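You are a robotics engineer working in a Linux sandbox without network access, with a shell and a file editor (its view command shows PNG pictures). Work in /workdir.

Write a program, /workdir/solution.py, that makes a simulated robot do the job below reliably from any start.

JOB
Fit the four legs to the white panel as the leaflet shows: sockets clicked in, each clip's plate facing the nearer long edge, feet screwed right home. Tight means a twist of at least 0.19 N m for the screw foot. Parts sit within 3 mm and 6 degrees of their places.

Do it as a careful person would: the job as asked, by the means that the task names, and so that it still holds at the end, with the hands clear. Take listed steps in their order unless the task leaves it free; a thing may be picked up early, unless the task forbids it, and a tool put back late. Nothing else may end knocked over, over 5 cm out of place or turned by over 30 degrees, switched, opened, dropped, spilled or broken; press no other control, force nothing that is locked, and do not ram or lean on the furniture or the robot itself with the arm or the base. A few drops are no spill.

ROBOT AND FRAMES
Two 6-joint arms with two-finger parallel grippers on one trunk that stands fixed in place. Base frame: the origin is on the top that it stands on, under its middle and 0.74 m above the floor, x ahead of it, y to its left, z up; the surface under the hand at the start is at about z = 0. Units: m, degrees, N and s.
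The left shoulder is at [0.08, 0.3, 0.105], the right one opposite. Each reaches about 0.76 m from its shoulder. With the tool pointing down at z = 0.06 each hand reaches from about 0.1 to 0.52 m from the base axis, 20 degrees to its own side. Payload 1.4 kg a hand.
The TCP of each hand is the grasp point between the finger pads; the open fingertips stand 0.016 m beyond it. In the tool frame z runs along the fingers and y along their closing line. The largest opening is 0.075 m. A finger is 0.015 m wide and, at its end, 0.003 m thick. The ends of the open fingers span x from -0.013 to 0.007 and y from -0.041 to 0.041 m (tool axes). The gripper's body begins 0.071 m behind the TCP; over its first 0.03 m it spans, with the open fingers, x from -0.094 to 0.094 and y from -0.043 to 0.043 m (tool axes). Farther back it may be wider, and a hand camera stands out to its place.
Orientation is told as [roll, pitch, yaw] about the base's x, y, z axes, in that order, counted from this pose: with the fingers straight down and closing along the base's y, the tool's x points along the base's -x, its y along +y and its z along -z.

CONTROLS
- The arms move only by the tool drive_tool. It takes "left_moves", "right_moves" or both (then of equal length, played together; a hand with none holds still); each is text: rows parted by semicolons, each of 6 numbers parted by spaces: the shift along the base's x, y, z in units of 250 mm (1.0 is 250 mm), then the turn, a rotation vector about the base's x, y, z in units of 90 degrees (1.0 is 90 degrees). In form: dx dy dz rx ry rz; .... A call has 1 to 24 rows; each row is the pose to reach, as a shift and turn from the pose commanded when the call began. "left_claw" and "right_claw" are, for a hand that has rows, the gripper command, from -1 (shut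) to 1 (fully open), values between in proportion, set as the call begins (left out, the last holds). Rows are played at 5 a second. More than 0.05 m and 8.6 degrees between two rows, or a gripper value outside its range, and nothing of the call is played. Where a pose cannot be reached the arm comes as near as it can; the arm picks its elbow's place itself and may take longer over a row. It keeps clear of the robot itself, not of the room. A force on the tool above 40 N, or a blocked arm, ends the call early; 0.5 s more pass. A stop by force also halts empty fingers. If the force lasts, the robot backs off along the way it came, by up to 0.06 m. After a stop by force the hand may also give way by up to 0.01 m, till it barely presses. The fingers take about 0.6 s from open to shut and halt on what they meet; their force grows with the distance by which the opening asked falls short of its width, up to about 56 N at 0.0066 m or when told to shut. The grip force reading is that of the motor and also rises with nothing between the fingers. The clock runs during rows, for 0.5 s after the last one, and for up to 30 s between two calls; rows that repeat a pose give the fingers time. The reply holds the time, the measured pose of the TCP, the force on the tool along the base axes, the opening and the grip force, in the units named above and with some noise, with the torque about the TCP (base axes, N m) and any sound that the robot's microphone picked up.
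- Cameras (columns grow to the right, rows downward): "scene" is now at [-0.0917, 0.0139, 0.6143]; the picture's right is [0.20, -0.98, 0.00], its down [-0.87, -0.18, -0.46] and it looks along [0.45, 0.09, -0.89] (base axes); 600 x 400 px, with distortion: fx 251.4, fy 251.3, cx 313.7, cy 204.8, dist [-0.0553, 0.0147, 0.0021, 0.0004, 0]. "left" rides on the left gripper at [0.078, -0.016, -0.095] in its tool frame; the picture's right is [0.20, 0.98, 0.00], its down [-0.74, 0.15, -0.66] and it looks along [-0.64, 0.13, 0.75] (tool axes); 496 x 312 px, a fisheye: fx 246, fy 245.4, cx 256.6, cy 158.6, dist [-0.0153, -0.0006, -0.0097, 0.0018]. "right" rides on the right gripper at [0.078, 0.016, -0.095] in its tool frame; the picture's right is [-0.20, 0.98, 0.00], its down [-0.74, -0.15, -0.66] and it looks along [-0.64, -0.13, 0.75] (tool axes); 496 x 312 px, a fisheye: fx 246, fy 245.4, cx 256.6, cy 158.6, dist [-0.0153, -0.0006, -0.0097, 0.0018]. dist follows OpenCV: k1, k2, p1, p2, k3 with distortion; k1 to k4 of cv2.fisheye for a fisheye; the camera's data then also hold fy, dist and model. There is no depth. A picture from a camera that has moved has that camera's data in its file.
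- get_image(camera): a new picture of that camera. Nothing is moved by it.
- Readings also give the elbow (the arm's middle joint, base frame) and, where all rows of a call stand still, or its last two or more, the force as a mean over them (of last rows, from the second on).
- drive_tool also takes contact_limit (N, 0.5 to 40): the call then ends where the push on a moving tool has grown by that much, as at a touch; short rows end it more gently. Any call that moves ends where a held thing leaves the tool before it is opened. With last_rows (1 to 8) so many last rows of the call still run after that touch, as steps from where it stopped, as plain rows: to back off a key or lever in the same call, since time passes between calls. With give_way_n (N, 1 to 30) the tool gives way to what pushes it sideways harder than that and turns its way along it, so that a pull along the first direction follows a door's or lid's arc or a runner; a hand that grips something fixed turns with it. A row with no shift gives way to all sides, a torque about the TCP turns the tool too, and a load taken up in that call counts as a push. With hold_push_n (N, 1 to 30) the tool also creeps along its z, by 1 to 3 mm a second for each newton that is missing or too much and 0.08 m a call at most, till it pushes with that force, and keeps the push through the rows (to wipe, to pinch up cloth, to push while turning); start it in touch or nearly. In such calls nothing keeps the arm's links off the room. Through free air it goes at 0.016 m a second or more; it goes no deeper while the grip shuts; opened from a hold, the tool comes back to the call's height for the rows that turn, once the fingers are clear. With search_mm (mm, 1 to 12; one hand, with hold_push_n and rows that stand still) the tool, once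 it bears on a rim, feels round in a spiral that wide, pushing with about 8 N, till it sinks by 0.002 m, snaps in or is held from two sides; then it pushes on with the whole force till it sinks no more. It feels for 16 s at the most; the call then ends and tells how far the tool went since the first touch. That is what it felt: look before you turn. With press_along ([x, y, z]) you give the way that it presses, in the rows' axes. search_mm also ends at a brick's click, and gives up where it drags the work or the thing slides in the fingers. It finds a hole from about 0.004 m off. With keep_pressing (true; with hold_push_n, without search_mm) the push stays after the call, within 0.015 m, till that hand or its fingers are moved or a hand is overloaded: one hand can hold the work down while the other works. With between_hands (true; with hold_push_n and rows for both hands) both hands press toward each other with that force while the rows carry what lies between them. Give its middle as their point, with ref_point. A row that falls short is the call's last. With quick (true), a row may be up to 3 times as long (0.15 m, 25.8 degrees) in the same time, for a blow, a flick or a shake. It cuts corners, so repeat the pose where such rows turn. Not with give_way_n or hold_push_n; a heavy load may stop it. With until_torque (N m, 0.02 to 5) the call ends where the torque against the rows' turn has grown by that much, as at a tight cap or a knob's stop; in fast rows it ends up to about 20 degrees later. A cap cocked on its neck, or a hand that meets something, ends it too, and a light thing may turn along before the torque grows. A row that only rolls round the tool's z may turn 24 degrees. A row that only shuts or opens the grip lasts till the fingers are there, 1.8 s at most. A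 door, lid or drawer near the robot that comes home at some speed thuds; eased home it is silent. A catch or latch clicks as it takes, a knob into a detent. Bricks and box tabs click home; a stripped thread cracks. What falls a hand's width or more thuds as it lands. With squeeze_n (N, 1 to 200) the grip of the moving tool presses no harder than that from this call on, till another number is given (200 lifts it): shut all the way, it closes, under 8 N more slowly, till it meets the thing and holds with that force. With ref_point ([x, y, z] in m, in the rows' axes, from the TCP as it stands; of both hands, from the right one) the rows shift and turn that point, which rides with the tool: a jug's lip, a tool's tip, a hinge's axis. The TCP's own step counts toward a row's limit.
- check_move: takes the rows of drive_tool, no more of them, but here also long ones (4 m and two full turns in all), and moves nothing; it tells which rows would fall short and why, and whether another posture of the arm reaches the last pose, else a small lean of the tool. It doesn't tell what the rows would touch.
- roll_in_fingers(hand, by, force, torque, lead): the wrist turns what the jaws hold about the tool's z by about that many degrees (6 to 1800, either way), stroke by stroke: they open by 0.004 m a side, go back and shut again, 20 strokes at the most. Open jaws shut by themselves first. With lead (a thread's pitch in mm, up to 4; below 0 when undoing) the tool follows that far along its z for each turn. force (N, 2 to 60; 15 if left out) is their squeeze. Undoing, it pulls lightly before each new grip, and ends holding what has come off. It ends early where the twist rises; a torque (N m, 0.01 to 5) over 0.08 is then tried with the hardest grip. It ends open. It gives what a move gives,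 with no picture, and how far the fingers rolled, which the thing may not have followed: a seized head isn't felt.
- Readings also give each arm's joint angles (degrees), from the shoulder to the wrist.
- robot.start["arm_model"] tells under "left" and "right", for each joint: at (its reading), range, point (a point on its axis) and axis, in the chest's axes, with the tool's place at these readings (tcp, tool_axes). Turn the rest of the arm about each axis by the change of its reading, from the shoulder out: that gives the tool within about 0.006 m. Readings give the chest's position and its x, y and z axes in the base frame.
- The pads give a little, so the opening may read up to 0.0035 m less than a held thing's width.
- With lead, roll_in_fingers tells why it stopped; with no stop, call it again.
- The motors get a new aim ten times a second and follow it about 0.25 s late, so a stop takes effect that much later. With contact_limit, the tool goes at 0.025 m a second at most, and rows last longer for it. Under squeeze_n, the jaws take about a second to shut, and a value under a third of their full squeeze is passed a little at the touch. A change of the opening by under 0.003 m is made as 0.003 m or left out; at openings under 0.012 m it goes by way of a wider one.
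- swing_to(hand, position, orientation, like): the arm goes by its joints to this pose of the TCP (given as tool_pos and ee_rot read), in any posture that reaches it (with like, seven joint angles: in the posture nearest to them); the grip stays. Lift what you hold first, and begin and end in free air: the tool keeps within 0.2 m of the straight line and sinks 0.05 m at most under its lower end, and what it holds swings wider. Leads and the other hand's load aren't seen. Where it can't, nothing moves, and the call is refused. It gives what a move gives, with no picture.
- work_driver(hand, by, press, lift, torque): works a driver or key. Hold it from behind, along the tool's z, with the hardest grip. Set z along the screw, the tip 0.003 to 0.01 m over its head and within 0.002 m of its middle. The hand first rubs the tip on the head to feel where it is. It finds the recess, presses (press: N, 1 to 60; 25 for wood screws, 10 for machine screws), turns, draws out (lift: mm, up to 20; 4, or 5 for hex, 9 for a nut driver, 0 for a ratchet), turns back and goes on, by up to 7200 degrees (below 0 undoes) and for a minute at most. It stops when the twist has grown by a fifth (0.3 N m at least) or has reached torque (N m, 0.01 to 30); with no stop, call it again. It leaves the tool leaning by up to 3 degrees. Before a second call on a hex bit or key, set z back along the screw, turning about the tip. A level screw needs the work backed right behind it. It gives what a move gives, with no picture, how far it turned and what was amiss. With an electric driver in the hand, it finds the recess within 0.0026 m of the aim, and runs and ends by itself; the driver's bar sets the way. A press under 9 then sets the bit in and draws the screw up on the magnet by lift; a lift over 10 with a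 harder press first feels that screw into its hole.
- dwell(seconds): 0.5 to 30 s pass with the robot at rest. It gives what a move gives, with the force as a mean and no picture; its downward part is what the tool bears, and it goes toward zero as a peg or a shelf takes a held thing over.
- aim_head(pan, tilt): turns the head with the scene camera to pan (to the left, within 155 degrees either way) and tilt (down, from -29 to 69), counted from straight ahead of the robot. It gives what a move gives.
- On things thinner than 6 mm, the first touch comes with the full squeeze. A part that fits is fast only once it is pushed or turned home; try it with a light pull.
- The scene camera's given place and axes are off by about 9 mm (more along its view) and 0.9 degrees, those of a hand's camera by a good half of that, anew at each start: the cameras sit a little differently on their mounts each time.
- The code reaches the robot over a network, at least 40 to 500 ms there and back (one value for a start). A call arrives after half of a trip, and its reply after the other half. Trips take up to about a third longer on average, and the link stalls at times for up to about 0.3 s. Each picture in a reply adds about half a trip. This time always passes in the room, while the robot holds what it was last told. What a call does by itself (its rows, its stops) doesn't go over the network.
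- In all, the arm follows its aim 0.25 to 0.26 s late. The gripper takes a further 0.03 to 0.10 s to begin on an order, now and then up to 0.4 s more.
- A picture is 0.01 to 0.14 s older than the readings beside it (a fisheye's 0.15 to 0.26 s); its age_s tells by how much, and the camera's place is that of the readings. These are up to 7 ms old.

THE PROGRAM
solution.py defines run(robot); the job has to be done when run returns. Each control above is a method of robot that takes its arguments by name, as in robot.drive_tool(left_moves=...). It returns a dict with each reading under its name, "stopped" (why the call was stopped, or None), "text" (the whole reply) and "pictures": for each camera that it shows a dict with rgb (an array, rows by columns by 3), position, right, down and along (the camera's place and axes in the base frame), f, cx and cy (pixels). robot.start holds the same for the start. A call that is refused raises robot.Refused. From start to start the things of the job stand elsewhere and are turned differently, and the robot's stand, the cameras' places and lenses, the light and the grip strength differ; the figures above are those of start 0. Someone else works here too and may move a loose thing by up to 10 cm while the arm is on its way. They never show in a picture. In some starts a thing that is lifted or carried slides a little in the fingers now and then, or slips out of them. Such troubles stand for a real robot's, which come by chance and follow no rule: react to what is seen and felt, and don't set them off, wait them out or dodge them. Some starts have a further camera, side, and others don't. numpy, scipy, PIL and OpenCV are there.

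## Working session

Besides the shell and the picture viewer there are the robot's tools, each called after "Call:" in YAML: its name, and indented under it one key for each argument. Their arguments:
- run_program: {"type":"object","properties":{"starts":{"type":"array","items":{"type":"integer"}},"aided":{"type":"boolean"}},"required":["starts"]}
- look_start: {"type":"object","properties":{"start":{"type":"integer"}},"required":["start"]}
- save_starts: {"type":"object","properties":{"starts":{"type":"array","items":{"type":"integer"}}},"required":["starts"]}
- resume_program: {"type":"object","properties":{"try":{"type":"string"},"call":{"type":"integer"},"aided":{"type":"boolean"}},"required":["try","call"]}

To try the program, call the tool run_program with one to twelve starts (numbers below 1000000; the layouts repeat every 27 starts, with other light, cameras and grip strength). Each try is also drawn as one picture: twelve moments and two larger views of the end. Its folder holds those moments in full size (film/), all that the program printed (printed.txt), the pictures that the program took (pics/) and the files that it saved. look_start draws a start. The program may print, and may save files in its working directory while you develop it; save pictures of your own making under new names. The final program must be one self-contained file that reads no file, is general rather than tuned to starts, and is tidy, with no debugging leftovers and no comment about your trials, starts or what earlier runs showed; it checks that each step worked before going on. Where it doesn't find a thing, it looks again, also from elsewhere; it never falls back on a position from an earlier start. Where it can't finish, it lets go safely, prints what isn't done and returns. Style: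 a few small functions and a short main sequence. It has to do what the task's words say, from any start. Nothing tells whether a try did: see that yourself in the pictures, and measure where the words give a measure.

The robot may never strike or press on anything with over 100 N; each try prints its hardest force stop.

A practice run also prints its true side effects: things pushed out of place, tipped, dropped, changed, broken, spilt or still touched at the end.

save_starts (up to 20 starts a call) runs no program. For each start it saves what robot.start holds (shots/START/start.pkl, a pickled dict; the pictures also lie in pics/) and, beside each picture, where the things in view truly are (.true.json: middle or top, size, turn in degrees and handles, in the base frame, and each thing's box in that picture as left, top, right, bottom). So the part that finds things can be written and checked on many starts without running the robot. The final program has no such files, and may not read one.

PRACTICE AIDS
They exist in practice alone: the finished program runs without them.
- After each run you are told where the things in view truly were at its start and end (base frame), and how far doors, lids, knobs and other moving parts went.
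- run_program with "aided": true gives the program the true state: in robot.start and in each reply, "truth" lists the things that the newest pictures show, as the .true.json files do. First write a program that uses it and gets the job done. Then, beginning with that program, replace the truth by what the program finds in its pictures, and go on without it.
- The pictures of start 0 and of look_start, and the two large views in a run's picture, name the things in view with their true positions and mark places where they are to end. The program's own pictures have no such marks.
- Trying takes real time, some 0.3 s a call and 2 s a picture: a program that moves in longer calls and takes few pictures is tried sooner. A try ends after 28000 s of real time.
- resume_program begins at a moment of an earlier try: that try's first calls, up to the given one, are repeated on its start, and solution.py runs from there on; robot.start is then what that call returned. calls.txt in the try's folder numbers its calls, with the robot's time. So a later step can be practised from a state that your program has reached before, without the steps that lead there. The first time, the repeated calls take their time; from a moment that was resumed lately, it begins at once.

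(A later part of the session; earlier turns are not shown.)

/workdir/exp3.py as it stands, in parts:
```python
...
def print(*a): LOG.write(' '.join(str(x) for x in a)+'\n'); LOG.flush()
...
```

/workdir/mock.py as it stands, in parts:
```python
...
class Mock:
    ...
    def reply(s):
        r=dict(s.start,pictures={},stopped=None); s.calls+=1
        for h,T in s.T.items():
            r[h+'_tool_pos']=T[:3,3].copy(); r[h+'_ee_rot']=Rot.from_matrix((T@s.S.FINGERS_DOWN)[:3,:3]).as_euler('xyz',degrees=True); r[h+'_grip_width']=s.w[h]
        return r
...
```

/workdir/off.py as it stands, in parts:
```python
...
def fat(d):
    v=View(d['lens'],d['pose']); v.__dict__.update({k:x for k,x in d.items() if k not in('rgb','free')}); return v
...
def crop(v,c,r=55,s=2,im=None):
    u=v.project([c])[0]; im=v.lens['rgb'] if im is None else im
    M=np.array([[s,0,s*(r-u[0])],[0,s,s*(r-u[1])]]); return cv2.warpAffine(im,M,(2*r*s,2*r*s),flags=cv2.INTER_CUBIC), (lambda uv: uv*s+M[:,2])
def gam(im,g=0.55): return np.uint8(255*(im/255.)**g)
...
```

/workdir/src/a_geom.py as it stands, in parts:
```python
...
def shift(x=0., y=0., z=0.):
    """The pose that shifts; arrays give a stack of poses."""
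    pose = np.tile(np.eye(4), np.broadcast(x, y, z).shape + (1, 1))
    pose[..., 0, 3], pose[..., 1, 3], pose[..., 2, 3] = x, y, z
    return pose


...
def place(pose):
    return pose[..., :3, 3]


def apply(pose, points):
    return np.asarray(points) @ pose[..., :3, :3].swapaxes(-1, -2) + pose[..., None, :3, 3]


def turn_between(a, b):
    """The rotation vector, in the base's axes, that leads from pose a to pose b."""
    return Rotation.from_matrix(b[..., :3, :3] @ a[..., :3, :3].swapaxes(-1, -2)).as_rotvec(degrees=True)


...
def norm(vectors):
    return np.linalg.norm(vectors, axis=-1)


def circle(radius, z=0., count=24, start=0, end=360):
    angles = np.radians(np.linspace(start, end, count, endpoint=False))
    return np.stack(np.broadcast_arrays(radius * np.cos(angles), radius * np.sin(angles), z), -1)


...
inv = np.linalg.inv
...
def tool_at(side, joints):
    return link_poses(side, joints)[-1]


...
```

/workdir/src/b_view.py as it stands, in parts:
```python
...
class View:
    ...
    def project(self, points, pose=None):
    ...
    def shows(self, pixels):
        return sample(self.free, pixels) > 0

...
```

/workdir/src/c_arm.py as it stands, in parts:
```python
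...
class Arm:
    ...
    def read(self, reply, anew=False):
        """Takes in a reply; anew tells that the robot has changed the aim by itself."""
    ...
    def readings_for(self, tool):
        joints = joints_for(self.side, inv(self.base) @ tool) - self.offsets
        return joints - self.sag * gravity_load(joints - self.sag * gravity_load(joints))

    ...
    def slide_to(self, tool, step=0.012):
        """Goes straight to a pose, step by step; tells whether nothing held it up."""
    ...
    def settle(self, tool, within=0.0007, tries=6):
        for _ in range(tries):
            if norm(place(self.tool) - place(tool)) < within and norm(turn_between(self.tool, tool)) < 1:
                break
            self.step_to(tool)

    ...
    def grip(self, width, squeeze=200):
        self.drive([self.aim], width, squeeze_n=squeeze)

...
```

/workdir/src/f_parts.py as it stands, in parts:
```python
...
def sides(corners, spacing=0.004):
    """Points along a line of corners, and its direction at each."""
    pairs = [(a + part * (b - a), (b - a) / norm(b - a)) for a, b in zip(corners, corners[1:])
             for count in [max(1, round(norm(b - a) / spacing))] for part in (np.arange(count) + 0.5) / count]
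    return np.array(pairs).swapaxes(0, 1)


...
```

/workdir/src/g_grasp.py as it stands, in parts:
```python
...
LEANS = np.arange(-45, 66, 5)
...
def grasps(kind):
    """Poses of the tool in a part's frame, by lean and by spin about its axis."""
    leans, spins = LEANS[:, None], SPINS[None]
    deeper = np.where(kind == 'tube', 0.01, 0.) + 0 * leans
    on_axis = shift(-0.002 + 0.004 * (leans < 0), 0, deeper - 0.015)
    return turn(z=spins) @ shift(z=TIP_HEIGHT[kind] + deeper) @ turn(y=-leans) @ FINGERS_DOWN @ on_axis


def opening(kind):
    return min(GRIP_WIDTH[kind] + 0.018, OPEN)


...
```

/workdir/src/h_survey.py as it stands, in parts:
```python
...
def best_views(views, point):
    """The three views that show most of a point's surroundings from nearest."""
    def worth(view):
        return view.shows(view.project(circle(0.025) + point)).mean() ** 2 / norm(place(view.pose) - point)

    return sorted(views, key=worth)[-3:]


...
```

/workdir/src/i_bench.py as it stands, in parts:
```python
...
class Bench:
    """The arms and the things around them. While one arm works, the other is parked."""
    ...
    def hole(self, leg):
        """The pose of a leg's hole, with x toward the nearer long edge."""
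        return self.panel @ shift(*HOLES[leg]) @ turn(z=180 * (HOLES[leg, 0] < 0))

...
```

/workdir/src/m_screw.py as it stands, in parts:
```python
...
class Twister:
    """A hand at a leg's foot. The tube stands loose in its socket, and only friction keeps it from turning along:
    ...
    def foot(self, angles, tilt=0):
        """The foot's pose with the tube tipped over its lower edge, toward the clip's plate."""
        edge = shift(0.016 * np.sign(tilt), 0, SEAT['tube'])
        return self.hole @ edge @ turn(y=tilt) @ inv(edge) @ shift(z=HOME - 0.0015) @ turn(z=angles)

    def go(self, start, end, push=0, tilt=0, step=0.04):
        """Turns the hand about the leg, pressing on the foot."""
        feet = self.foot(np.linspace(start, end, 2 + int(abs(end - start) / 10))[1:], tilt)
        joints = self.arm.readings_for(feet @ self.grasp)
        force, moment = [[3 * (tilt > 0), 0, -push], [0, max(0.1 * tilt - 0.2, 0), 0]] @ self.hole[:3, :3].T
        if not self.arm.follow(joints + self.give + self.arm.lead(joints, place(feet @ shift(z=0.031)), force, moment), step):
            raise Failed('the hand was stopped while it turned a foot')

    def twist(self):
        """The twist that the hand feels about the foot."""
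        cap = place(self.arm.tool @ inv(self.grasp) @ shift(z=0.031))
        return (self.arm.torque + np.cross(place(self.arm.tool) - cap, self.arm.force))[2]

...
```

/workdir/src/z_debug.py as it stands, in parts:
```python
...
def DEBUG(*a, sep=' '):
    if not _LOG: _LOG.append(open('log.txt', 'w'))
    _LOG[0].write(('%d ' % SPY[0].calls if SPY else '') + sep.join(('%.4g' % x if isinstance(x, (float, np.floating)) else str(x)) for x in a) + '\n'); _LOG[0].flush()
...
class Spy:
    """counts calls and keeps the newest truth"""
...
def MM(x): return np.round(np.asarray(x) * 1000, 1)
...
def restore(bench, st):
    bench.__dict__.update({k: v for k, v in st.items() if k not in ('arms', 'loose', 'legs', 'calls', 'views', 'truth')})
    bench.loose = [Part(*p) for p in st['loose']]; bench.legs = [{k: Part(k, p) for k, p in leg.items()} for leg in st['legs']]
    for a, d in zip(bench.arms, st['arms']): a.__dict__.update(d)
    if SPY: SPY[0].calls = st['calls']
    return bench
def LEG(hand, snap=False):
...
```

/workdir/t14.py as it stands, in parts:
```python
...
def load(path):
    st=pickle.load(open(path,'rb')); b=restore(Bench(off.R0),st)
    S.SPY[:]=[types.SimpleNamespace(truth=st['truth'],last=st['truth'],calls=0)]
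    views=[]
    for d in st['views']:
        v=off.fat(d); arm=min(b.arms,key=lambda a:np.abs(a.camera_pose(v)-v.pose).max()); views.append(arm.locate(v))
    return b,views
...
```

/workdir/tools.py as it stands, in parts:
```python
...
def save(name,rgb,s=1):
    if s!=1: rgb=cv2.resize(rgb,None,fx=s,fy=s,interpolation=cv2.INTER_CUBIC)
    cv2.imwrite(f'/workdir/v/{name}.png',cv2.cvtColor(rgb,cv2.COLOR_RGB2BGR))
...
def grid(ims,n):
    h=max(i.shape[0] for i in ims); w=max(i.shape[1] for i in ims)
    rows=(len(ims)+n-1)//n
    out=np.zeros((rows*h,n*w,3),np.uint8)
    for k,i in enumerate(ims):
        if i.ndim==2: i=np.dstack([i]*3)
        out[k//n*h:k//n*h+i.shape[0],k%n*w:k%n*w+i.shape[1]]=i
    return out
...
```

View /workdir/v/a.png

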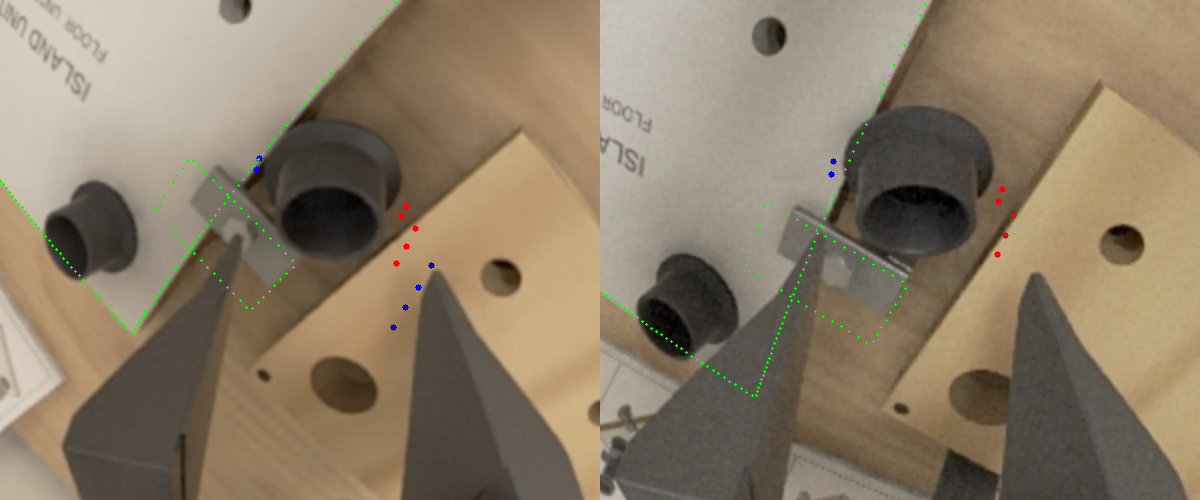

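```bash
cd /workdir; cat > t42.py <<'E'
from off import *
ims=[]
run='032_start0'
D=pickle.load(open(f'runs/{run}/survey_153.pkl','rb')); P=D['panel']
V=[fat(d) for d in D['views']]
import glob
for f in glob.glob(f'runs/{run}/shot_*.pkl'): V+=[fat(d) for d in pickle.load(open(f,'rb'))['views'][:1]]
c=apply(P,[[0,0.162,0]])[0]
V=[v for v in V if v.shows(v.project([c]))[0] and 30<v.project([c])[0][0]<466 and 20<v.project([c])[0][1]<200]
V.sort(key=lambda v: norm(place(v.pose)-c))
for v in V[:12]:
    im,f=crop(v,c,35,5); im=gam(im,0.7)
    hx,y0,y1,z=0.015,0.142,0.185,0.006
    pts=sides(np.array([[hx,y0,z],[-hx,y0,z],[-hx,y1,z],[hx,y1,z],[hx,y0,z]]),0.002)[0]
    for u in f(v.project(apply(P,np.vstack([pts,circle(0.006,0.012)+[0,0.167,0]])))): cv2.circle(im,tuple(np.int32(u)),1,(255,0,0),-1)
    print((place(v.pose)-c).round(3)); ims.append(im)
tools.save('a',tools.grid(ims,4))
E
python t42.py
```

```text
[-0.042 -0.075  0.138]
[-0.125  0.034  0.172]
[-0.122  0.046  0.177]
[-0.122  0.046  0.177]
[-0.125  0.048  0.177]
[-0.178  0.001  0.157]
[0.07  0.01  0.314]
[-0.076  0.075  0.311]
[-0.134  0.154  0.311]
[-0.039 -0.27   0.313]
[-0.222  0.204  0.309]
[-0.112 -0.483  0.291]
```

View /workdir/v/a.png

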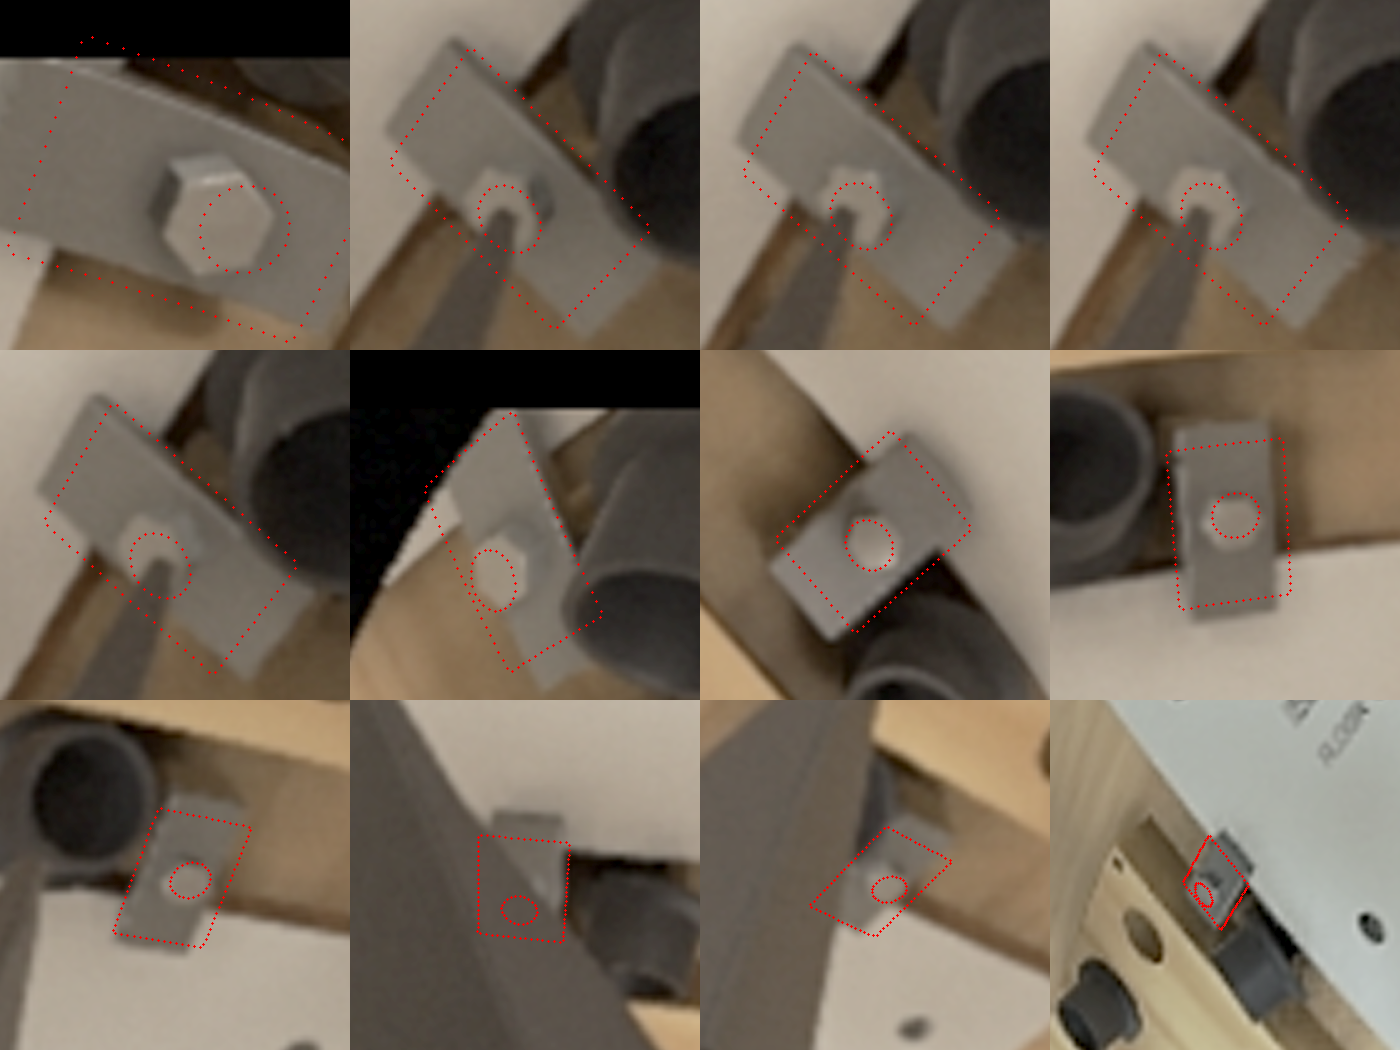

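```bash
cd /workdir; grep -l "blocked" runs/*/log.txt runs/*/printed.txt 2>/dev/null; grep -h -B2 -A1 "blocked" runs/0[12]*/log.txt | cut -c1-200 | head -40; ls x*.py; cat x13.py; cat mk.sh ed.py
```

```text
runs/032_start17/log.txt
runs/032_start5/log.txt
x1.py
x10.py
x11.py
x12.py
x13.py
x14.py
x15.py
x16.py
x17.py
x2.py
x3.py
x4.py
x5.py
x6.py
x7.py
x7a.py
x8.py
x9.py
x9a.py
def run(robot):
    import glob, os
    here = os.getcwd().split('_start')[-1]
    bench = restore(Bench(Spy(robot)), pickle.load(open(glob.glob('/workdir/runs/024_start%s/state_*.pkl' % here)[0], 'rb')))
    bench.loose = pickle.load(open('/workdir/loose_%s.pkl' % here, 'rb')); bench.loose = [Part(*p) for p in bench.loose]
    for kind in KINDS:
        for leg in range(4):
            add_part(bench, kind, leg)
            if kind == 'foot': return
        CHECK(bench)
#!/bin/bash
cd /workdir; cat src/[a-y]_*.py src/z_debug.py "$@" > solution.py; python -c "import solution"
def rep(f,a,b):
    f=f if '.' in f else __import__('glob').glob(f'/workdir/src/{f}_*.py')[0]
    s=open(f).read(); assert s.count(a)==1,(f,a,s.count(a)); open(f,'w').write(s.replace(a,b))
```

```bash
cd /workdir; for s in 1 12; do echo == $s; awk '/move clip/{f=1} f' runs/032_start$s/log.txt | grep -v "^   \(socket\|tube\|foot\)\| site \| look \| grasp lean" | cut -c1-170 | head -80; done
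```

```text
== 1
684 move clip leg 0 risk 1.71 left [ 0.288  -0.1004  0.0362] direct
703   shut [-0.4  0.4 -0.7] [-0.3 -0.3  1.4] 40.2
708   load 0.5899 [-0.6  0.4 -0.4] [ 0.8 -0.1  0.3] 40.2 [ 0.289 -0.103  0.082] tilt 1 yaw -40.0 | ok off [ 4  1 -1] tilt 0 yaw -39
708   carry risk 1.851 [-34.  18.  71.  81.  -8. -37.]
713   load 0.5973 [ 0.6 -0.2 -0.2] [-1.3 -0.1  0.1] 40.2 [0.366 0.101 0.147] tilt 1 yaw 5.5 | ok off [5 1 0] tilt 1 yaw 6
713   under [0.361 0.101 0.071] tilt 0 | ok off [6 2 0] tilt 1 yaw 60
713   mouth 0.2415 [2.2 0.  0. ]
723    hop [0. 0.] False [ 3.1 -2.5 -1.5] [ 1.3 -1.3  7.9]
730    hop [0. 0.] False [ 2.1 -1.5 -1.2] [ 1.6 -0.4  8.5]
738    hop [0. 0.] False [ 0.5 -1.5 -0.4] [ 0.6 -0.8  6.6]
746    hop [0. 0.] True [ 0.6 -0.1 -8.5] [0.6 0.5 0.9]
757   seated [-1.   0.3  0.4] [-0.3 -0.2  4.9]
768   fitted 0.2284 [-1.1  0.5  0. ] [-0.1 -0.2  1.3] [0.365 0.102 0.055] tilt 0 yaw 6.6 | ok off [ 4  1 -2] tilt 1 yaw 6
769 CHECKPOINT
769 move clip leg 1 risk 3.896 left [ 0.2206 -0.0451  0.0359] direct
786   shut [ 0.1  0.7 -0.1] [-0.   0.6 -0.6] 39.8
791   load 0.6239 [ 0.2  1.1 -0.2] [-0.5  0.3 -0.3] 39.8 [ 0.212 -0.047  0.08 ] tilt 0 yaw -179.3 | ok off [ 3 -1  0] tilt 0 yaw -180
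791   carry risk 1.558 [  1.   7.  85.  79.  -1. -12.]
797   load 0.4863 [ 1.4 -1.2 -1.2] [0.8 0.6 1.4] 39.8 [0.363 0.3   0.146] tilt 1 yaw 3.6 | ok off [3 0 1] tilt 1 yaw 4
797   under [0.359 0.3   0.071] tilt 0 | ok off [4 0 0] tilt 0 yaw -132
797   mouth 0.0334 [ 0.2 -0.2  0. ]
806    hop [0. 0.] False [ 1.7 -0.7 -1. ] [ 0.3  1.2 11.2]
816    hop [0. 0.] True [-0.5  0.5 -9.6] [-0.6  0.2  0. ]
827   seated [0.6 0.1 2. ] [-0.5  0.2  8.5]
838   fitted 0.2397 [-2.1 -0.1 -0.3] [ 0.1 -0.1  1.8] [0.363 0.301 0.054] tilt 0 yaw 7.1 | ok off [ 3  1 -1] tilt 0 yaw 5
839 CHECKPOINT
839 move clip leg 2 risk 3.288 right [ 0.2397 -0.2024  0.0403] direct
857   shut [0.6 0.5 0.2] [0.2 1.2 1.4] 39.4
862   load 0.4767 [-0.6 -2.7  0.9] [0.9 1.4 1.7] 39.4 [ 0.236 -0.203  0.086] tilt 8 yaw 176.9 | ok off [ 8 -1  1] tilt 9 yaw 175
862   carry risk 1.89 [74. 25. 63. 74. 26. 51.]
867   load 0.4008 [-0.3 -0.3 -0.3] [0.6 0.1 0.2] 39.4 [0.214 0.099 0.143] tilt 1 yaw -175.3 | ok off [ 8  0 -1] tilt 0 yaw -176
867   under [0.221 0.099 0.071] tilt 0 | ok off [ 6 -1  0] tilt 0 yaw -20
867   mouth 0.4961 [ 1.5 -0.9  0.1]
877    hop [0. 0.] True [ 1.   2.1 -8.7] [0.7 1.  1.1]
884   seated [ 1.4 -0.6 36.7] [-1.8 -2.7  8.3]
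884 FAILED a clip sticks on the way to its place
891   carry risk inf [  71.   19.   97.   84.  -26. -128.]
== 12
554 move clip leg 0 risk 5.064 left [ 0.3634 -0.0865  0.0357] direct
575   shut [ 0.6  0.6 -0.2] [ 0.6  0.9 -0.1] 39.7
580   load 0.5902 [ 0.7  0.6 -0.4] [-0.1  0.2  0.9] 39.7 [ 0.367 -0.083  0.076] tilt 1 yaw 7.8 | ok off [ 2 -1 -2] tilt 0 yaw 8
580   carry risk inf [-23.  16.  75.  71.  -2. -10.]
585   load 0.5962 [-1.1  0.2  0.4] [ 0.4 -0.8 -0. ] 39.7 [0.417 0.15  0.147] tilt 1 yaw 4.5 | ok off [ 7 -2 -1] tilt 1 yaw 5
585   under [0.411 0.149 0.071] tilt 0 | ok off [ 6 -1  0] tilt 0 yaw -65
585   mouth 0.4057 [0.5 0.9 0. ]
594    hop [0. 0.] True [ -0.3  -0.2 -10.4] [ 0.1 -0.2  0. ]
604   seated [ 0.4 -0.2 -0.5] [-0.1 -1.2  3.5]
615   fitted 0.3438 [-1.5  0.9 -1.1] [-0.1 -0.2 -0.4] [0.415 0.15  0.053] tilt 0 yaw 4.0 | ok off [ 5 -1 -2] tilt 0 yaw 5
616 CHECKPOINT
616 move clip leg 1 risk 4.637 left [0.2703 0.0047 0.0359] direct
638   shut [-1.1  1.2 -0.2] [-0.8  1.3 -1.5] 39.7
643   load 0.5242 [ 0.6 -0.6 -1. ] [ 0.3  0.5 -0.3] 39.7 [0.261 0.007 0.082] tilt 1 yaw 179.6 | ok off [2 0 0] tilt 0 yaw -178
643   carry risk 1.263 [  8.  15.  76.  76.  -4. -17.]
649   load 0.3572 [ 0.1  1.4 -0.2] [-0.9 -0.5 -0.1] 39.7 [0.418 0.35  0.147] tilt 1 yaw 4.9 | ok off [ 7 -1  1] tilt 0 yaw 7
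649   under [0.413 0.35  0.071] tilt 0 | ok off [8 0 0] tilt 0 yaw -39
649   mouth 0.2519 [0.8 1.8 0. ]
658    hop [0. 0.] False [ 0.  -1.1  0.3] [-0.1  1.4  3.5]
664    hop [0.  0.3] False [0.3 0.9 0.3] [0.1 0.  4.5]
673    hop [-0.3  0. ] True [ -0.1   0.4 -10.1] [2.6 0.1 1.8]
683   seated [-0.4  0.3  0.9] [ 1.  -0.1  4.8]
694   fitted 0.2598 [-0.2  1.2  0.6] [-0.1 -0.1  1.3] [0.419 0.35  0.055] tilt 0 yaw 5.7 | ok off [ 8 -2  0] tilt 0 yaw 7
695 CHECKPOINT
695 move clip leg 2 risk 4.509 right [ 0.296  -0.0711  0.0386] direct
717   shut [-0.6  0.4 -1.1] [-0.4  0.6 -1.1] 39.4
722   load 0.4414 [ 1.7  0.5 -0.7] [-0.1  2.7 -1.4] 39.4 [ 0.288 -0.076  0.084] tilt 9 yaw -139.4 | ok off [ 4 -2  1] tilt 10 yaw -138
722   carry risk 1.336 [70. 32. 54. 64. 23. 41.]
727   load 0.4016 [-1.6  1.4  1.8] [-1.7 -0.7 -1. ] 39.4 [0.266 0.15  0.143] tilt 1 yaw -174.0 | ok off [6 1 0] tilt 1 yaw -174
727   under [0.272 0.151 0.07 ] tilt 0 | ok off [ 7  1 -1] tilt 1 yaw -176
727   mouth 0.5569 [ 1.6  1.2 -0.1]
738    hop [0. 0.] True [-0.1  0.1 -7.7] [-1.9 -3.5 -1.5]
749   seated [-0.7  1.4 -0.3] [ 0.1 -0.5  1.7]
760   fitted 0.08216 [ 2.4 -0.   2.2] [0.3 0.2 0. ] [0.266 0.149 0.057] tilt 0 yaw -175.5 | ok off [ 7 -2  2] tilt 0 yaw -175
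761 CHECKPOINT
761 move clip leg 3 risk 13.36 right [ 0.2684 -0.2215  0.0367] [ 0.13 -0.08  0.  ]
779   shut [ 0.4  0.7 -0.3] [1.5 0.7 1.6] 40
784   load 0.676 [ 0.9  1.9 -0.4] [ 1.4 -0.2 -2.1] 40 [ 0.261 -0.22   0.084] tilt 2 yaw -178.6 | ok off [ 4 -2  3] tilt 0 yaw -177
784   carry risk 3.54 [ 60.  -6. 123.  61.  -4.  62.]
787   load 0.7376 [-0.2  0.7  0.2] [-0.8  0.1 -0.6] 40 [ 0.129 -0.077  0.057] tilt 2 yaw -179.4 | ok off [4 3 1] tilt 2 yaw -179
795   down [-0.4  0.5  0.8] [2.  1.  8.6]
801 move clip leg 3 risk 5.079 left [ 0.1294 -0.0796  0.0102] direct
806 FAILED a clip is no longer where it was
900 survey
900 FAILED no clip can be got to its place
995 survey
995 FAILED no clip can be got to its place
1090 survey
1090 FAILED no clip can be got to its place
```

```bash
cd /workdir; awk '/^801 move/{f=1} f' runs/032_start12/log.txt | cut -c1-170 | head -24; cat > t43.py <<'E'
from off import *
ims=[]
D=pickle.load(open('runs/032_start12/shot_806_lost.pkl','rb'))
print([(t['name'],t['centre'],t['yaw']) for t in D['truth'] if 'clip' in t['name']])
ims.append(D['views'][0]['lens']['rgb'])
D=pickle.load(open('runs/032_start12/survey_900.pkl','rb'))
print([(t['name'],t['centre'],t['yaw']) for t in D['truth'] if 'clip' in t['name']])
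c=np.array([0.056,-0.124,0.009])
for v in best_views([fat(d) for d in D['views']],c): ims.append(v.lens['rgb'])
tools.save('a',tools.grid(ims,2),1.4)
E
python t43.py
```

```text
801 move clip leg 3 risk 5.079 left [ 0.1294 -0.0796  0.0102] direct
803   grasp lean 15 risk 5.079 [-79.  26.  93.  59. -14. -81.]
806   look 0.02956 [ 0.155 -0.103  0.013] tilt 0 yaw -25.6 | ok off [104  21   4] tilt 0 yaw -178
806 FAILED a clip is no longer where it was
900 site foot 0.9079 [ 0.176 -0.235  0.024] tilt 2 | ok off [4 0 5] tilt 0 yaw -4
900 site foot 0.902 [0.147 0.07  0.02 ] tilt 1 | ok off [5 0 1] tilt 0 yaw 170
900 site foot 0.8961 [0.444 0.034 0.018] tilt 1 | ok off [ 7 -2 -2] tilt 0 yaw 38
900 site foot 0.8449 [ 0.406 -0.276  0.025] tilt 5 | ok off [ 4 -4  5] tilt 8 yaw 138
900 survey
   foot [ 0.176 -0.235  0.024] tilt 2 | ok off [4 0 5] tilt 0 yaw -4
   foot [0.147 0.07  0.02 ] tilt 1 | ok off [5 0 1] tilt 0 yaw 170
   foot [0.444 0.034 0.018] tilt 1 | ok off [ 7 -2 -2] tilt 0 yaw 38
   foot [ 0.406 -0.276  0.025] tilt 5 | ok off [ 4 -4  5] tilt 8 yaw 138
900 FAILED no clip can be got to its place
995 site foot 0.9285 [ 0.175 -0.236  0.024] tilt 2 | ok off [ 3 -1  5] tilt 0 yaw -4
995 site foot 0.9215 [0.146 0.071 0.02 ] tilt 1 | ok off [4 1 1] tilt 0 yaw 170
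995 site foot 0.8495 [ 0.406 -0.276  0.025] tilt 5 | ok off [ 4 -4  5] tilt 8 yaw 138
995 site foot 0.7937 [0.444 0.034 0.016] tilt 2 | ok off [ 7 -2 -4] tilt 0 yaw 38
995 survey
   foot [ 0.175 -0.236  0.024] tilt 2 | ok off [ 3 -1  5] tilt 0 yaw -4
   foot [0.146 0.071 0.02 ] tilt 1 | ok off [4 1 1] tilt 0 yaw 170
   foot [ 0.406 -0.276  0.025] tilt 5 | ok off [ 4 -4  5] tilt 8 yaw 138
   foot [0.444 0.034 0.016] tilt 2 | ok off [ 7 -2 -4] tilt 0 yaw 38
995 FAILED no clip can be got to its place
[('plinth clip', [0.411, 0.352, 0.055], 97.0), ('plinth clip', [0.259, 0.151, 0.055], -85.0), ('plinth clip', [0.41, 0.151, 0.055], 95.0), ('plinth clip', [0.051, -0.124, 0.009], -88.0)]
[('plinth clip', [0.364, -0.082, 0.079], 98.0), ('plinth clip', [0.258, 0.008, 0.082], -88.0), ('plinth clip', [0.406, 0.301, 0.181], 76.0), ('plinth clip', [0.284, -0.074, 0.083], -48.0), ('plinth clip', [0.257, -0.218, 0.081], -87.0), ('plinth clip', [0.119, -0.082, 0.009], -89.0), ('plinth clip', [0.411, 0.352, 0.055], 97.0), ('plinth clip', [0.259, 0.151, 0.055], -85.0), ('plinth clip', [0.41, 0.151, 0.055], 95.0), ('plinth clip', [0.051, -0.124, 0.009], -88.0)]
```

View /workdir/v/a.png

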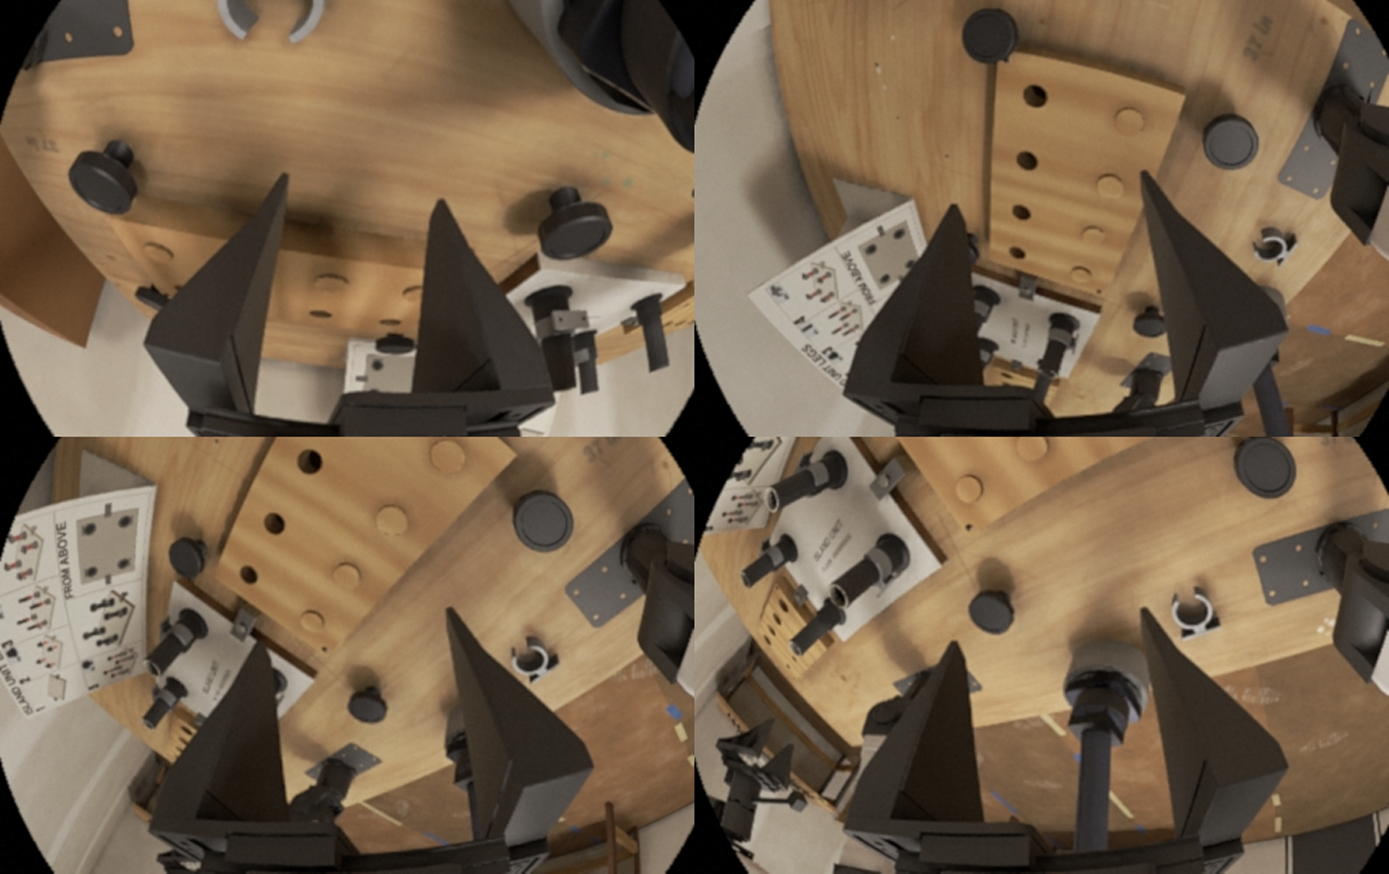

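```bash
cd /workdir; cat x17.py; ls runs/032_start5/state* runs/032_start17/state* | tr '\n' ' '; grep -h "" runs/030_start*/log.txt | cut -c1-200 | head -50
```

```text
def run(robot):
    import os, re
    n = int(os.getcwd().split('_start')[-1]); arm = Arm(Spy(robot), 'left'); S = []; w = 0.075 if n % 2 else 0.04
    Q = np.array([0, -5, 100, 70, 0, 0.]); arm.follow([Q]); arm.grip(w); start = tool_at('left', Q)
    for width, pole, T, A in pickle.load(open('/workdir/selfs_in.pkl', 'rb')):
        d = place(T) - place(A)
        if width != w or norm(d) < 0.02: continue
        d /= norm(d); fine = shift(*(np.arange(-6, 30, 2)[:, None] * 0.001 * d).T) @ T
        poses = np.vstack([tool_at('left', np.linspace(Q, joints_for('left', A), 7)[1:]), fine])
        rows = np.hstack([(place(poses) - place(start)) / 0.25, turn_between(start, poses) / 90])
        S.append((width, pole, poses, d, robot.check_move(left_moves='; '.join(' '.join('%.5f' % v for v in row) for row in rows))['text']))
    DUMP('selfs', S)
runs/032_start17/state_1054.pkl runs/032_start17/state_1332.pkl runs/032_start17/state_1379.pkl runs/032_start17/state_154.pkl runs/032_start17/state_204.pkl runs/032_start17/state_255.pkl runs/032_start17/state_305.pkl runs/032_start17/state_354.pkl runs/032_start17/state_409.pkl runs/032_start17/state_458.pkl runs/032_start17/state_509.pkl runs/032_start17/state_560.pkl runs/032_start17/state_888.pkl runs/032_start17/state_994.pkl runs/032_start5/state_1077.pkl runs/032_start5/state_1127.pkl runs/032_start5/state_154.pkl runs/032_start5/state_204.pkl runs/032_start5/state_254.pkl runs/032_start5/state_304.pkl runs/032_start5/state_360.pkl runs/032_start5/state_423.pkl runs/032_start5/state_517.pkl runs/032_start5/state_571.pkl runs/032_start5/state_624.pkl runs/032_start5/state_774.pkl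 runs/032_start5/state_891.pkl runs/032_start5/state_971.pkl grep: runs/030_start*/log.txt: No such file or directory
```

```bash
cd /workdir; cat > xs.py <<'E'

def resumed(robot, run, state, anchor=True):
    import os
    here = os.getcwd().split('_start')[-1].split('_')[0]
    bench = restore(Bench(Spy(robot)), pickle.load(open('/workdir/runs/%s_start%s/state_%d.pkl' % (run, here, state), 'rb')))
    for arm in bench.arms:
        r = arm.read(SPY[0].start)
        if anchor and abs(arm.joints - arm.aim).max() > 2:
            arm.read(arm.robot.swing_to(hand=arm.side, position=list(r[arm.side + '_tool_pos']), orientation=list(r[arm.side + '_ee_rot'])), anew=True)
    return bench
def guarded(f):
    def run(robot):
        import traceback
        try: f(robot)
        except Exception as e: DEBUG('CRASH', traceback.format_exc()[-900:]); print('CRASH', repr(e))
    return run
E
cat > x18.py <<'E'
@guarded
def run(robot):
    bench = resumed(robot, '032', 1127)
    hand = Twister(bench, 0); arm = hand.arm; hand.angle = 60
    def show(tag):
        P = inv(hand.hole) @ arm.tool @ inv(hand.grasp)
        DEBUG(tag, 'cap', MM(place(P @ shift(z=0.031))), 'rot', turn_between(np.eye(4), P).round(1), 'F', (arm.force @ hand.hole[:3, :3]).round(1), 'tw %.2f' % hand.twist(), 'lag', MM(norm(place(tool_at(arm.side, arm.aim)) - place(tool_at(arm.side, arm.joints)))), LEG(hand, True))
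    for trial in range(2):
        hand.go(hand.angle, 22); arm.settle(hand.foot(22) @ hand.grasp, 0.0015, 2); arm.grip(0); show('shut')
        hand.go(22, 22, 28, step=0.015); show('pressed')
        hand.give = arm.joints - arm.readings_for(hand.foot(22) @ hand.grasp); DEBUG('give', hand.give.round(2))
        if trial == 0:
            for k in (1, 2, 3): hand.go(22, 22, 28 + 7 * k / 3, 2 * k, 0.005); show('tilt %d' % k)
        else:
            hand.go(22, 22, 35, 6, 0.012); show('tilt')
        A = np.linspace(22, -22, 7)
        for a, b in zip(A, A[1:]): hand.go(a, b, 35, 6); show('turn %d' % b)
        hand.go(-22, -22, 31, step=0.01); show('back'); hand.give = 0; hand.angle = -22
        hand.go(-22, -22, 2, step=0.015); arm.grip(opening('foot')); show('open')
E
./mk.sh xs.py x18.py
```

```text
(no output)
```

Call:
resume_program:
  try: "032_start5"
  call: 1232
  aided: true

```text
start 5: the program ran to its end; ended at 1237 s after 15 calls; force stops 0; side effects: legs foot2 is still touched; picture: runs/033_start5/film.png
truly, at the start (base frame, m): leg tube middle [0.362, 0.613, 0.048], turned 151.0 degrees; plinth clip middle [0.254, -0.146, 0.035], turned -83.0 degrees; leg tube middle [-0.018, 0.365, 0.048], turned 134.0 degrees; plinth clip middle [0.208, -0.217, 0.035], turned -86.0 degrees; leg tube middle [0.401, 0.313, 0.048], turned -42.0 degrees; plinth clip middle [0.209, -0.295, 0.035], turned -90.0 degrees; leg tube middle [0.06, 0.537, 0.048], turned 78.0 degrees; plinth clip middle [0.209, -0.37, 0.035], turned -90.0 degrees; leg socket middle [0.231, 0.291, 0.022], turned -171.0 degrees; screw foot middle [0.147, -0.005, 0.019], turned 135.0 degrees; leg socket middle [0.215, 0.42, 0.034], turned -90.0 degrees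; screw foot middle [0.421, -0.09, 0.019], turned -72.0 degrees; leg socket middle [0.215, 0.495, 0.034], turned -90.0 degrees; screw foot middle [0.334, -0.439, 0.019], turned 38.0 degrees; leg socket middle [0.392, 0.537, 0.02], turned -44.0 degrees; screw foot middle [0.224, -0.494, 0.019], turned -84.0 degrees
truly, at the end (base frame, m): leg tube middle [0.215, 0.0, 0.071], turned 37.0 degrees; plinth clip middle [0.362, 0.0, 0.056], turned 96.0 degrees; leg tube middle [0.216, 0.2, 0.071], turned -70.0 degrees; plinth clip middle [0.36, 0.2, 0.055], turned 95.0 degrees; leg tube middle [0.358, 0.0, 0.071], turned 15.0 degrees; plinth clip middle [0.209, 0.199, 0.055], turned -83.0 degrees; leg tube middle [0.355, 0.2, 0.071], turned -27.0 degrees; plinth clip middle [0.21, 0.0, 0.055], turned -85.0 degrees; leg socket middle [0.215, 0.2, 0.026], turned -120.0 degrees; screw foot middle [0.147, -0.005, 0.019], turned 135.0 degrees; leg socket middle [0.355, 0.2, 0.026], turned -154.0 degrees; screw foot middle [0.421, -0.09, 0.019], turned -72.0 degrees; leg socket middle [0.355, 0.0, 0.026], turned 175.0 degrees; screw foot middle [0.362, -0.001, 0.115], turned -135.0 degrees; leg socket middle [0.215, 0.0, 0.026], turned -99.0 degrees; screw foot middle [0.224, -0.494, 0.019], turned -84.0 degrees
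CRASH Failed('the hand was stopped while it turned a foot')
```

```bash
cd /workdir; cut -c1-220 runs/033_start5/log.txt | head -20; tail -5 runs/033_start5/calls.txt
```

```text
1129 screw leg 0 risk 1.444 left half 60 lean 25 [-46.  18.  81.  55.  -3.  -5.]
1133 shut cap [  0.4  -0.  105.8] rot [ 0.1  0.2 21.9] F [ 0.1 -0.3 -0.4] tw 0.05 lag 4.4 c 5/0 f -135/0 s 175/0 t 15/0 z 0.115 rel 210
1135 pressed cap [-4.5  2.1 95.8] rot [ 1.5  1.6 21.7] F [ 1.1 -0.6 24.6] tw -0.02 lag 94.3 c 5/0 f -135/0 s 175/0 t 15/0 z 0.114 rel 210
1135 give [-0.15  0.82  0.98  0.25  0.72  0.07]
1137 tilt 1 cap [-1.6  1.6 93.7] rot [ 2.5  2.5 21.7] F [-3.9  0.8 28.4] tw 0.03 lag 99.5 c 5/1 f -135/1 s 175/0 t 15/1 z 0.114 rel 210
1139 tilt 2 cap [ 1.5  1.6 93.7] rot [ 3.   4.8 21.7] F [-3.9  0.6 30.7] tw 0.01 lag 105.4 c 5/3 f -135/3 s 175/0 t 15/3 z 0.114 rel 210
1141 tilt 3 cap [ 4.6  1.9 93.8] rot [ 3.4  7.  21.7] F [-2.8  1.7 33. ] tw -0.01 lag 111 c 5/5 f -134/5 s 175/0 t 15/5 z 0.114 rel 211
1142 !! drive_tool stopped in row 1 (left hand): the arm was blocked; the commanded pose is now the measured one
1142 CRASH Traceback (most recent call last):
  File "solution.py", line 1463, in run
    try: f(robot)
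         ~^^^^^^^
  File "solution.py", line 1482, in run
    for a, b in zip(A, A[1:]): hand.go(a, b, 35, 6); show('turn %d' % b)
                               ~~~~~~~^^^^^^^^^^^^^
  File "solution.py", line 1273, in go
    raise Failed('the hand was stopped while it turned a foot')
<run_path>.Failed: the hand was stopped while it turned a foot

1243 1235.0 s drive_tool
1244 1235.1 s get_image
1245 1236.1 s drive_tool
1246 1236.2 s get_image
1247 1236.9 s drive_tool
```

```bash
cd /workdir; cat > x18.py <<'E'
@guarded
def run(robot):
    bench = resumed(robot, '032', 1127)
    hand = Twister(bench, 0); arm = hand.arm; hand.angle = 60
    def show(tag):
        A, B = tool_at(arm.side, arm.aim), tool_at(arm.side, arm.joints)
        DEBUG(tag, 'F', (arm.force).round(1), 'lag', MM(norm(place(A) - place(B))), 'rot', norm(turn_between(A, B)), (arm.aim - arm.joints).round(1))
    hand.go(60, 0); spin = np.argmin(abs(grasps('foot')[14] - hand.grasp).sum((1, 2)))
    for lean in 25, 40, 10, 0:
        hand.grasp = grasps('foot')[list(LEANS).index(lean), spin]
        arm.slide_to(hand.foot(0) @ hand.grasp); arm.settle(hand.foot(0) @ hand.grasp, 0.0015, 2); arm.grip(0); DEBUG('lean', lean)
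        for push in 20, 26, 29, 31, 33, 35, 37, 39, 41:
            try: hand.go(0, 0, push, step=0.015)
            except Failed: show('stopped %d' % push); break
            show('push %d' % push)
            if arm.force[2] > 36.5: break
        else:
            pass
        hand.go(0, 0, 2, step=0.015); arm.grip(opening('foot'))
E
./mk.sh xs.py x18.py
```

```text
(no output)
```

Call:
resume_program:
  try: "032_start5"
  call: 1232
  aided: true

```text
start 5: the program ran to its end; ended at 1265 s after 38 calls; force stops 0; side effects: none; picture: runs/034_start5/film.png
truly, at the start (base frame, m): leg tube middle [0.362, 0.613, 0.048], turned 151.0 degrees; plinth clip middle [0.254, -0.146, 0.035], turned -83.0 degrees; leg tube middle [-0.018, 0.365, 0.048], turned 134.0 degrees; plinth clip middle [0.208, -0.217, 0.035], turned -86.0 degrees; leg tube middle [0.401, 0.313, 0.048], turned -42.0 degrees; plinth clip middle [0.209, -0.295, 0.035], turned -90.0 degrees; leg tube middle [0.06, 0.537, 0.048], turned 78.0 degrees; plinth clip middle [0.209, -0.37, 0.035], turned -90.0 degrees; leg socket middle [0.231, 0.291, 0.022], turned -171.0 degrees; screw foot middle [0.147, -0.005, 0.019], turned 135.0 degrees; leg socket middle [0.215, 0.42, 0.034], turned -90.0 degrees; screw foot middle [0.421, -0.09, 0.019], turned -72.0 degrees; leg socket middle [0.215, 0.495, 0.034], turned -90.0 degrees; screw foot middle [0.334, -0.439, 0.019], turned 38.0 degrees; leg socket middle [0.392, 0.537, 0.02], turned -44.0 degrees; screw foot middle [0.224, -0.494, 0.019], turned -84.0 degrees
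truly, at the end (base frame, m): leg tube middle [0.215, 0.0, 0.071], turned 37.0 degrees; plinth clip middle [0.361, 0.0, 0.055], turned 96.0 degrees; leg tube middle [0.216, 0.2, 0.071], turned -70.0 degrees; plinth clip middle [0.36, 0.2, 0.055], turned 95.0 degrees; leg tube middle [0.355, 0.0, 0.07], turned 15.0 degrees; plinth clip middle [0.209, 0.199, 0.055], turned -83.0 degrees; leg tube middle [0.355, 0.2, 0.071], turned -27.0 degrees; plinth clip middle [0.21, 0.0, 0.055], turned -85.0 degrees; leg socket middle [0.215, 0.2, 0.026], turned -120.0 degrees; screw foot middle [0.147, -0.005, 0.019], turned 135.0 degrees; leg socket middle [0.355, 0.2, 0.026], turned -154.0 degrees; screw foot middle [0.421, -0.09, 0.019], turned -72.0 degrees; leg socket middle [0.355, 0.0, 0.026], turned 175.0 degrees; screw foot middle [0.355, 0.0, 0.114], turned -135.0 degrees; leg socket middle [0.215, 0.0, 0.026], turned -99.0 degrees; screw foot middle [0.224, -0.494, 0.019], turned -84.0 degrees
CRASH Failed("a pose is out of the left arm's reach")
```

```bash
cd /workdir; cut -c1-220 runs/034_start5/log.txt | head -50
```

```text
1129 screw leg 0 risk 1.444 left half 60 lean 25 [-46.  18.  81.  55.  -3.  -5.]
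1132 lean 25
1133 push 20 F [-1.   0.3 18.3] lag 77 rot 17.15 [ 0.1  5.8  3.9  7.5  0.1 -0.3]
1134 push 26 F [-0.6  0.9 22.3] lag 93.9 rot 21.29 [-0.1  6.7  5.1  9.4  0.2 -0.2]
1135 push 29 F [ 0.6  0.1 24.8] lag 104 rot 23.66 [ 0.2  7.3  6.  10.4  0.3 -0.1]
1136 push 31 F [-1.4  1.2 25.6] lag 110.9 rot 25.25 [-0.1  7.7  6.7 10.9  0.2 -0.2]
1137 push 33 F [-0.1 -1.6 29.6] lag 117.8 rot 27.02 [-0.   8.3  7.1 11.7  0.4 -0.2]
1138 push 35 F [-0.2  0.3 30.2] lag 124.2 rot 28.71 [-0.   8.8  7.5 12.4  0.3 -0.2]
1139 push 37 F [-0.2 -0.3 31.1] lag 130.2 rot 30.39 [-0.1  9.5  7.7 13.2  0.3 -0.3]
1140 push 39 F [ 0.9 -0.1 35.2] lag 136.9 rot 32.18 [ 0.1 10.   8.2 14.   0.4 -0.2]
1141 !! drive_tool stopped in row 1 (left hand): the arm was blocked; the commanded pose is now the measured one
1141 stopped 41 F [-1.2  0.8  6.1] lag 0 rot 0 [0. 0. 0. 0. 0. 0.]
1147 lean 40
1148 push 20 F [ 1.3 -0.2 20. ] lag 105.8 rot 22.99 [ 0.1  4.2  4.5 14.3  0.6  0.1]
1149 push 26 F [ 0.8  0.5 24.4] lag 136.8 rot 30.15 [ 0.2  5.5  6.2 18.5  0.7  0.1]
1150 !! drive_tool stopped in row 2 (left hand): the arm was blocked; the commanded pose is now the measured one
1150 stopped 29 F [-1.1  0.3  4.5] lag 0 rot 0 [0. 0. 0. 0. 0. 0.]
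1156 lean 10
1157 push 20 F [ 0.4  0.6 22.4] lag 50.1 rot 8.447 [-0.   5.8  2.3  0.3 -0.7 -0.3]
1158 push 26 F [ 0.2  1.9 26.4] lag 61.3 rot 10.36 [ 0.   6.7  3.4  0.2 -0.7 -0.3]
1159 push 29 F [-1.8  1.5 27.6] lag 68.4 rot 11.62 [-0.2  7.6  3.8  0.3 -0.8 -0.3]
1160 push 31 F [ 0.6  0.5 32. ] lag 73.5 rot 12.53 [-0.1  8.2  4.   0.3 -0.8 -0.4]
1161 push 33 F [-2.2  3.2 32. ] lag 78.2 rot 13.24 [-0.   8.5  4.6  0.1 -0.8 -0.3]
1162 !! drive_tool stopped in row 1 (left hand): the arm was blocked; the commanded pose is now the measured one
1162 stopped 35 F [-0.3 -1.4  4. ] lag 0 rot 0 [0. 0. 0. 0. 0. 0.]
1165 CRASH  line 1463, in run
    try: f(robot)
         ~^^^^^^^
  File "solution.py", line 1476, in run
    arm.slide_to(hand.foot(0) @ hand.grasp); arm.settle(hand.foot(0) @ hand.grasp, 0.0015, 2); arm.grip(0); DEBUG('lean', lean)
    ~~~~~~~~~~~~^^^^^^^^^^^^^^^^^^^^^^^^^^^
  File "solution.py", line 302, in slide_to
    if not self.step_to(pose) or (place(pose) - place(self.tool)) @ way > (0.004 + step / 5) * norm(way):
           ~~~~~~~~~~~~^^^^^^
  File "solution.py", line 294, in step_to
    return self.follow([self.aim + way * (abs(error) + np.maximum(0, 0.6 * FRICTION - way * (self.aim - self.joints)))])
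           ~~~~~~~~~~~^^^^^^^^^^^^^^^^^^^^^^^^^^^^^^^^^^^^^^^^^^^^^^^^^^^^^^^^^^^^^^^^^^^^^^^^^^^^^^^^^^^^^^^^^^^^^^^^^^
  File "solution.py", line 281, in follow
    raise Failed('a pose is out of the %s arm\'s reach' % self.side)
<run_path>.Failed: a pose is out of the left arm's reach
```

```bash
cd /workdir; cat > x18.py <<'E'
@guarded
def run(robot):
    bench = resumed(robot, '032', 1127)
    hand = Twister(bench, 0); arm = hand.arm; hand.angle = 60
    def show(tag):
        A, B = tool_at(arm.side, arm.aim), tool_at(arm.side, arm.joints)
        DEBUG(tag, 'F', (arm.force).round(1), arm.torque, 'lag', MM(norm(place(A) - place(B))), 'rot', norm(turn_between(A, B)), (arm.aim - arm.joints).round(1), 'z', MM(place(B)[2]))
    hand.go(60, 0); spin = np.argmin(abs(grasps('foot')[14] - hand.grasp).sum((1, 2)))
    for lean, pushes in (10, [20, 26] + list(range(28, 42))), (15, [20, 26] + list(range(28, 42))), (15, [20] + [28, 29] * 8), (35, range(20, 40)):
        hand.grasp = grasps('foot')[list(LEANS).index(lean), spin]
        arm.slide_to(hand.foot(0) @ hand.grasp); arm.settle(hand.foot(0) @ hand.grasp, 0.0015, 2); arm.grip(0); DEBUG('lean', lean, arm.joints.round())
        for push in pushes:
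            try: hand.go(0, 0, push, step=0.015)
            except Failed: show('stopped %d' % push); break
            show('push %d' % push)
            if arm.force[2] > 37.5: break
        if lean == 10: DEBUG(arm.reply['text'])
        hand.go(0, 0, 2, step=0.015); arm.grip(opening('foot'))
E
./mk.sh xs.py x18.py
```

```text
(no output)
```

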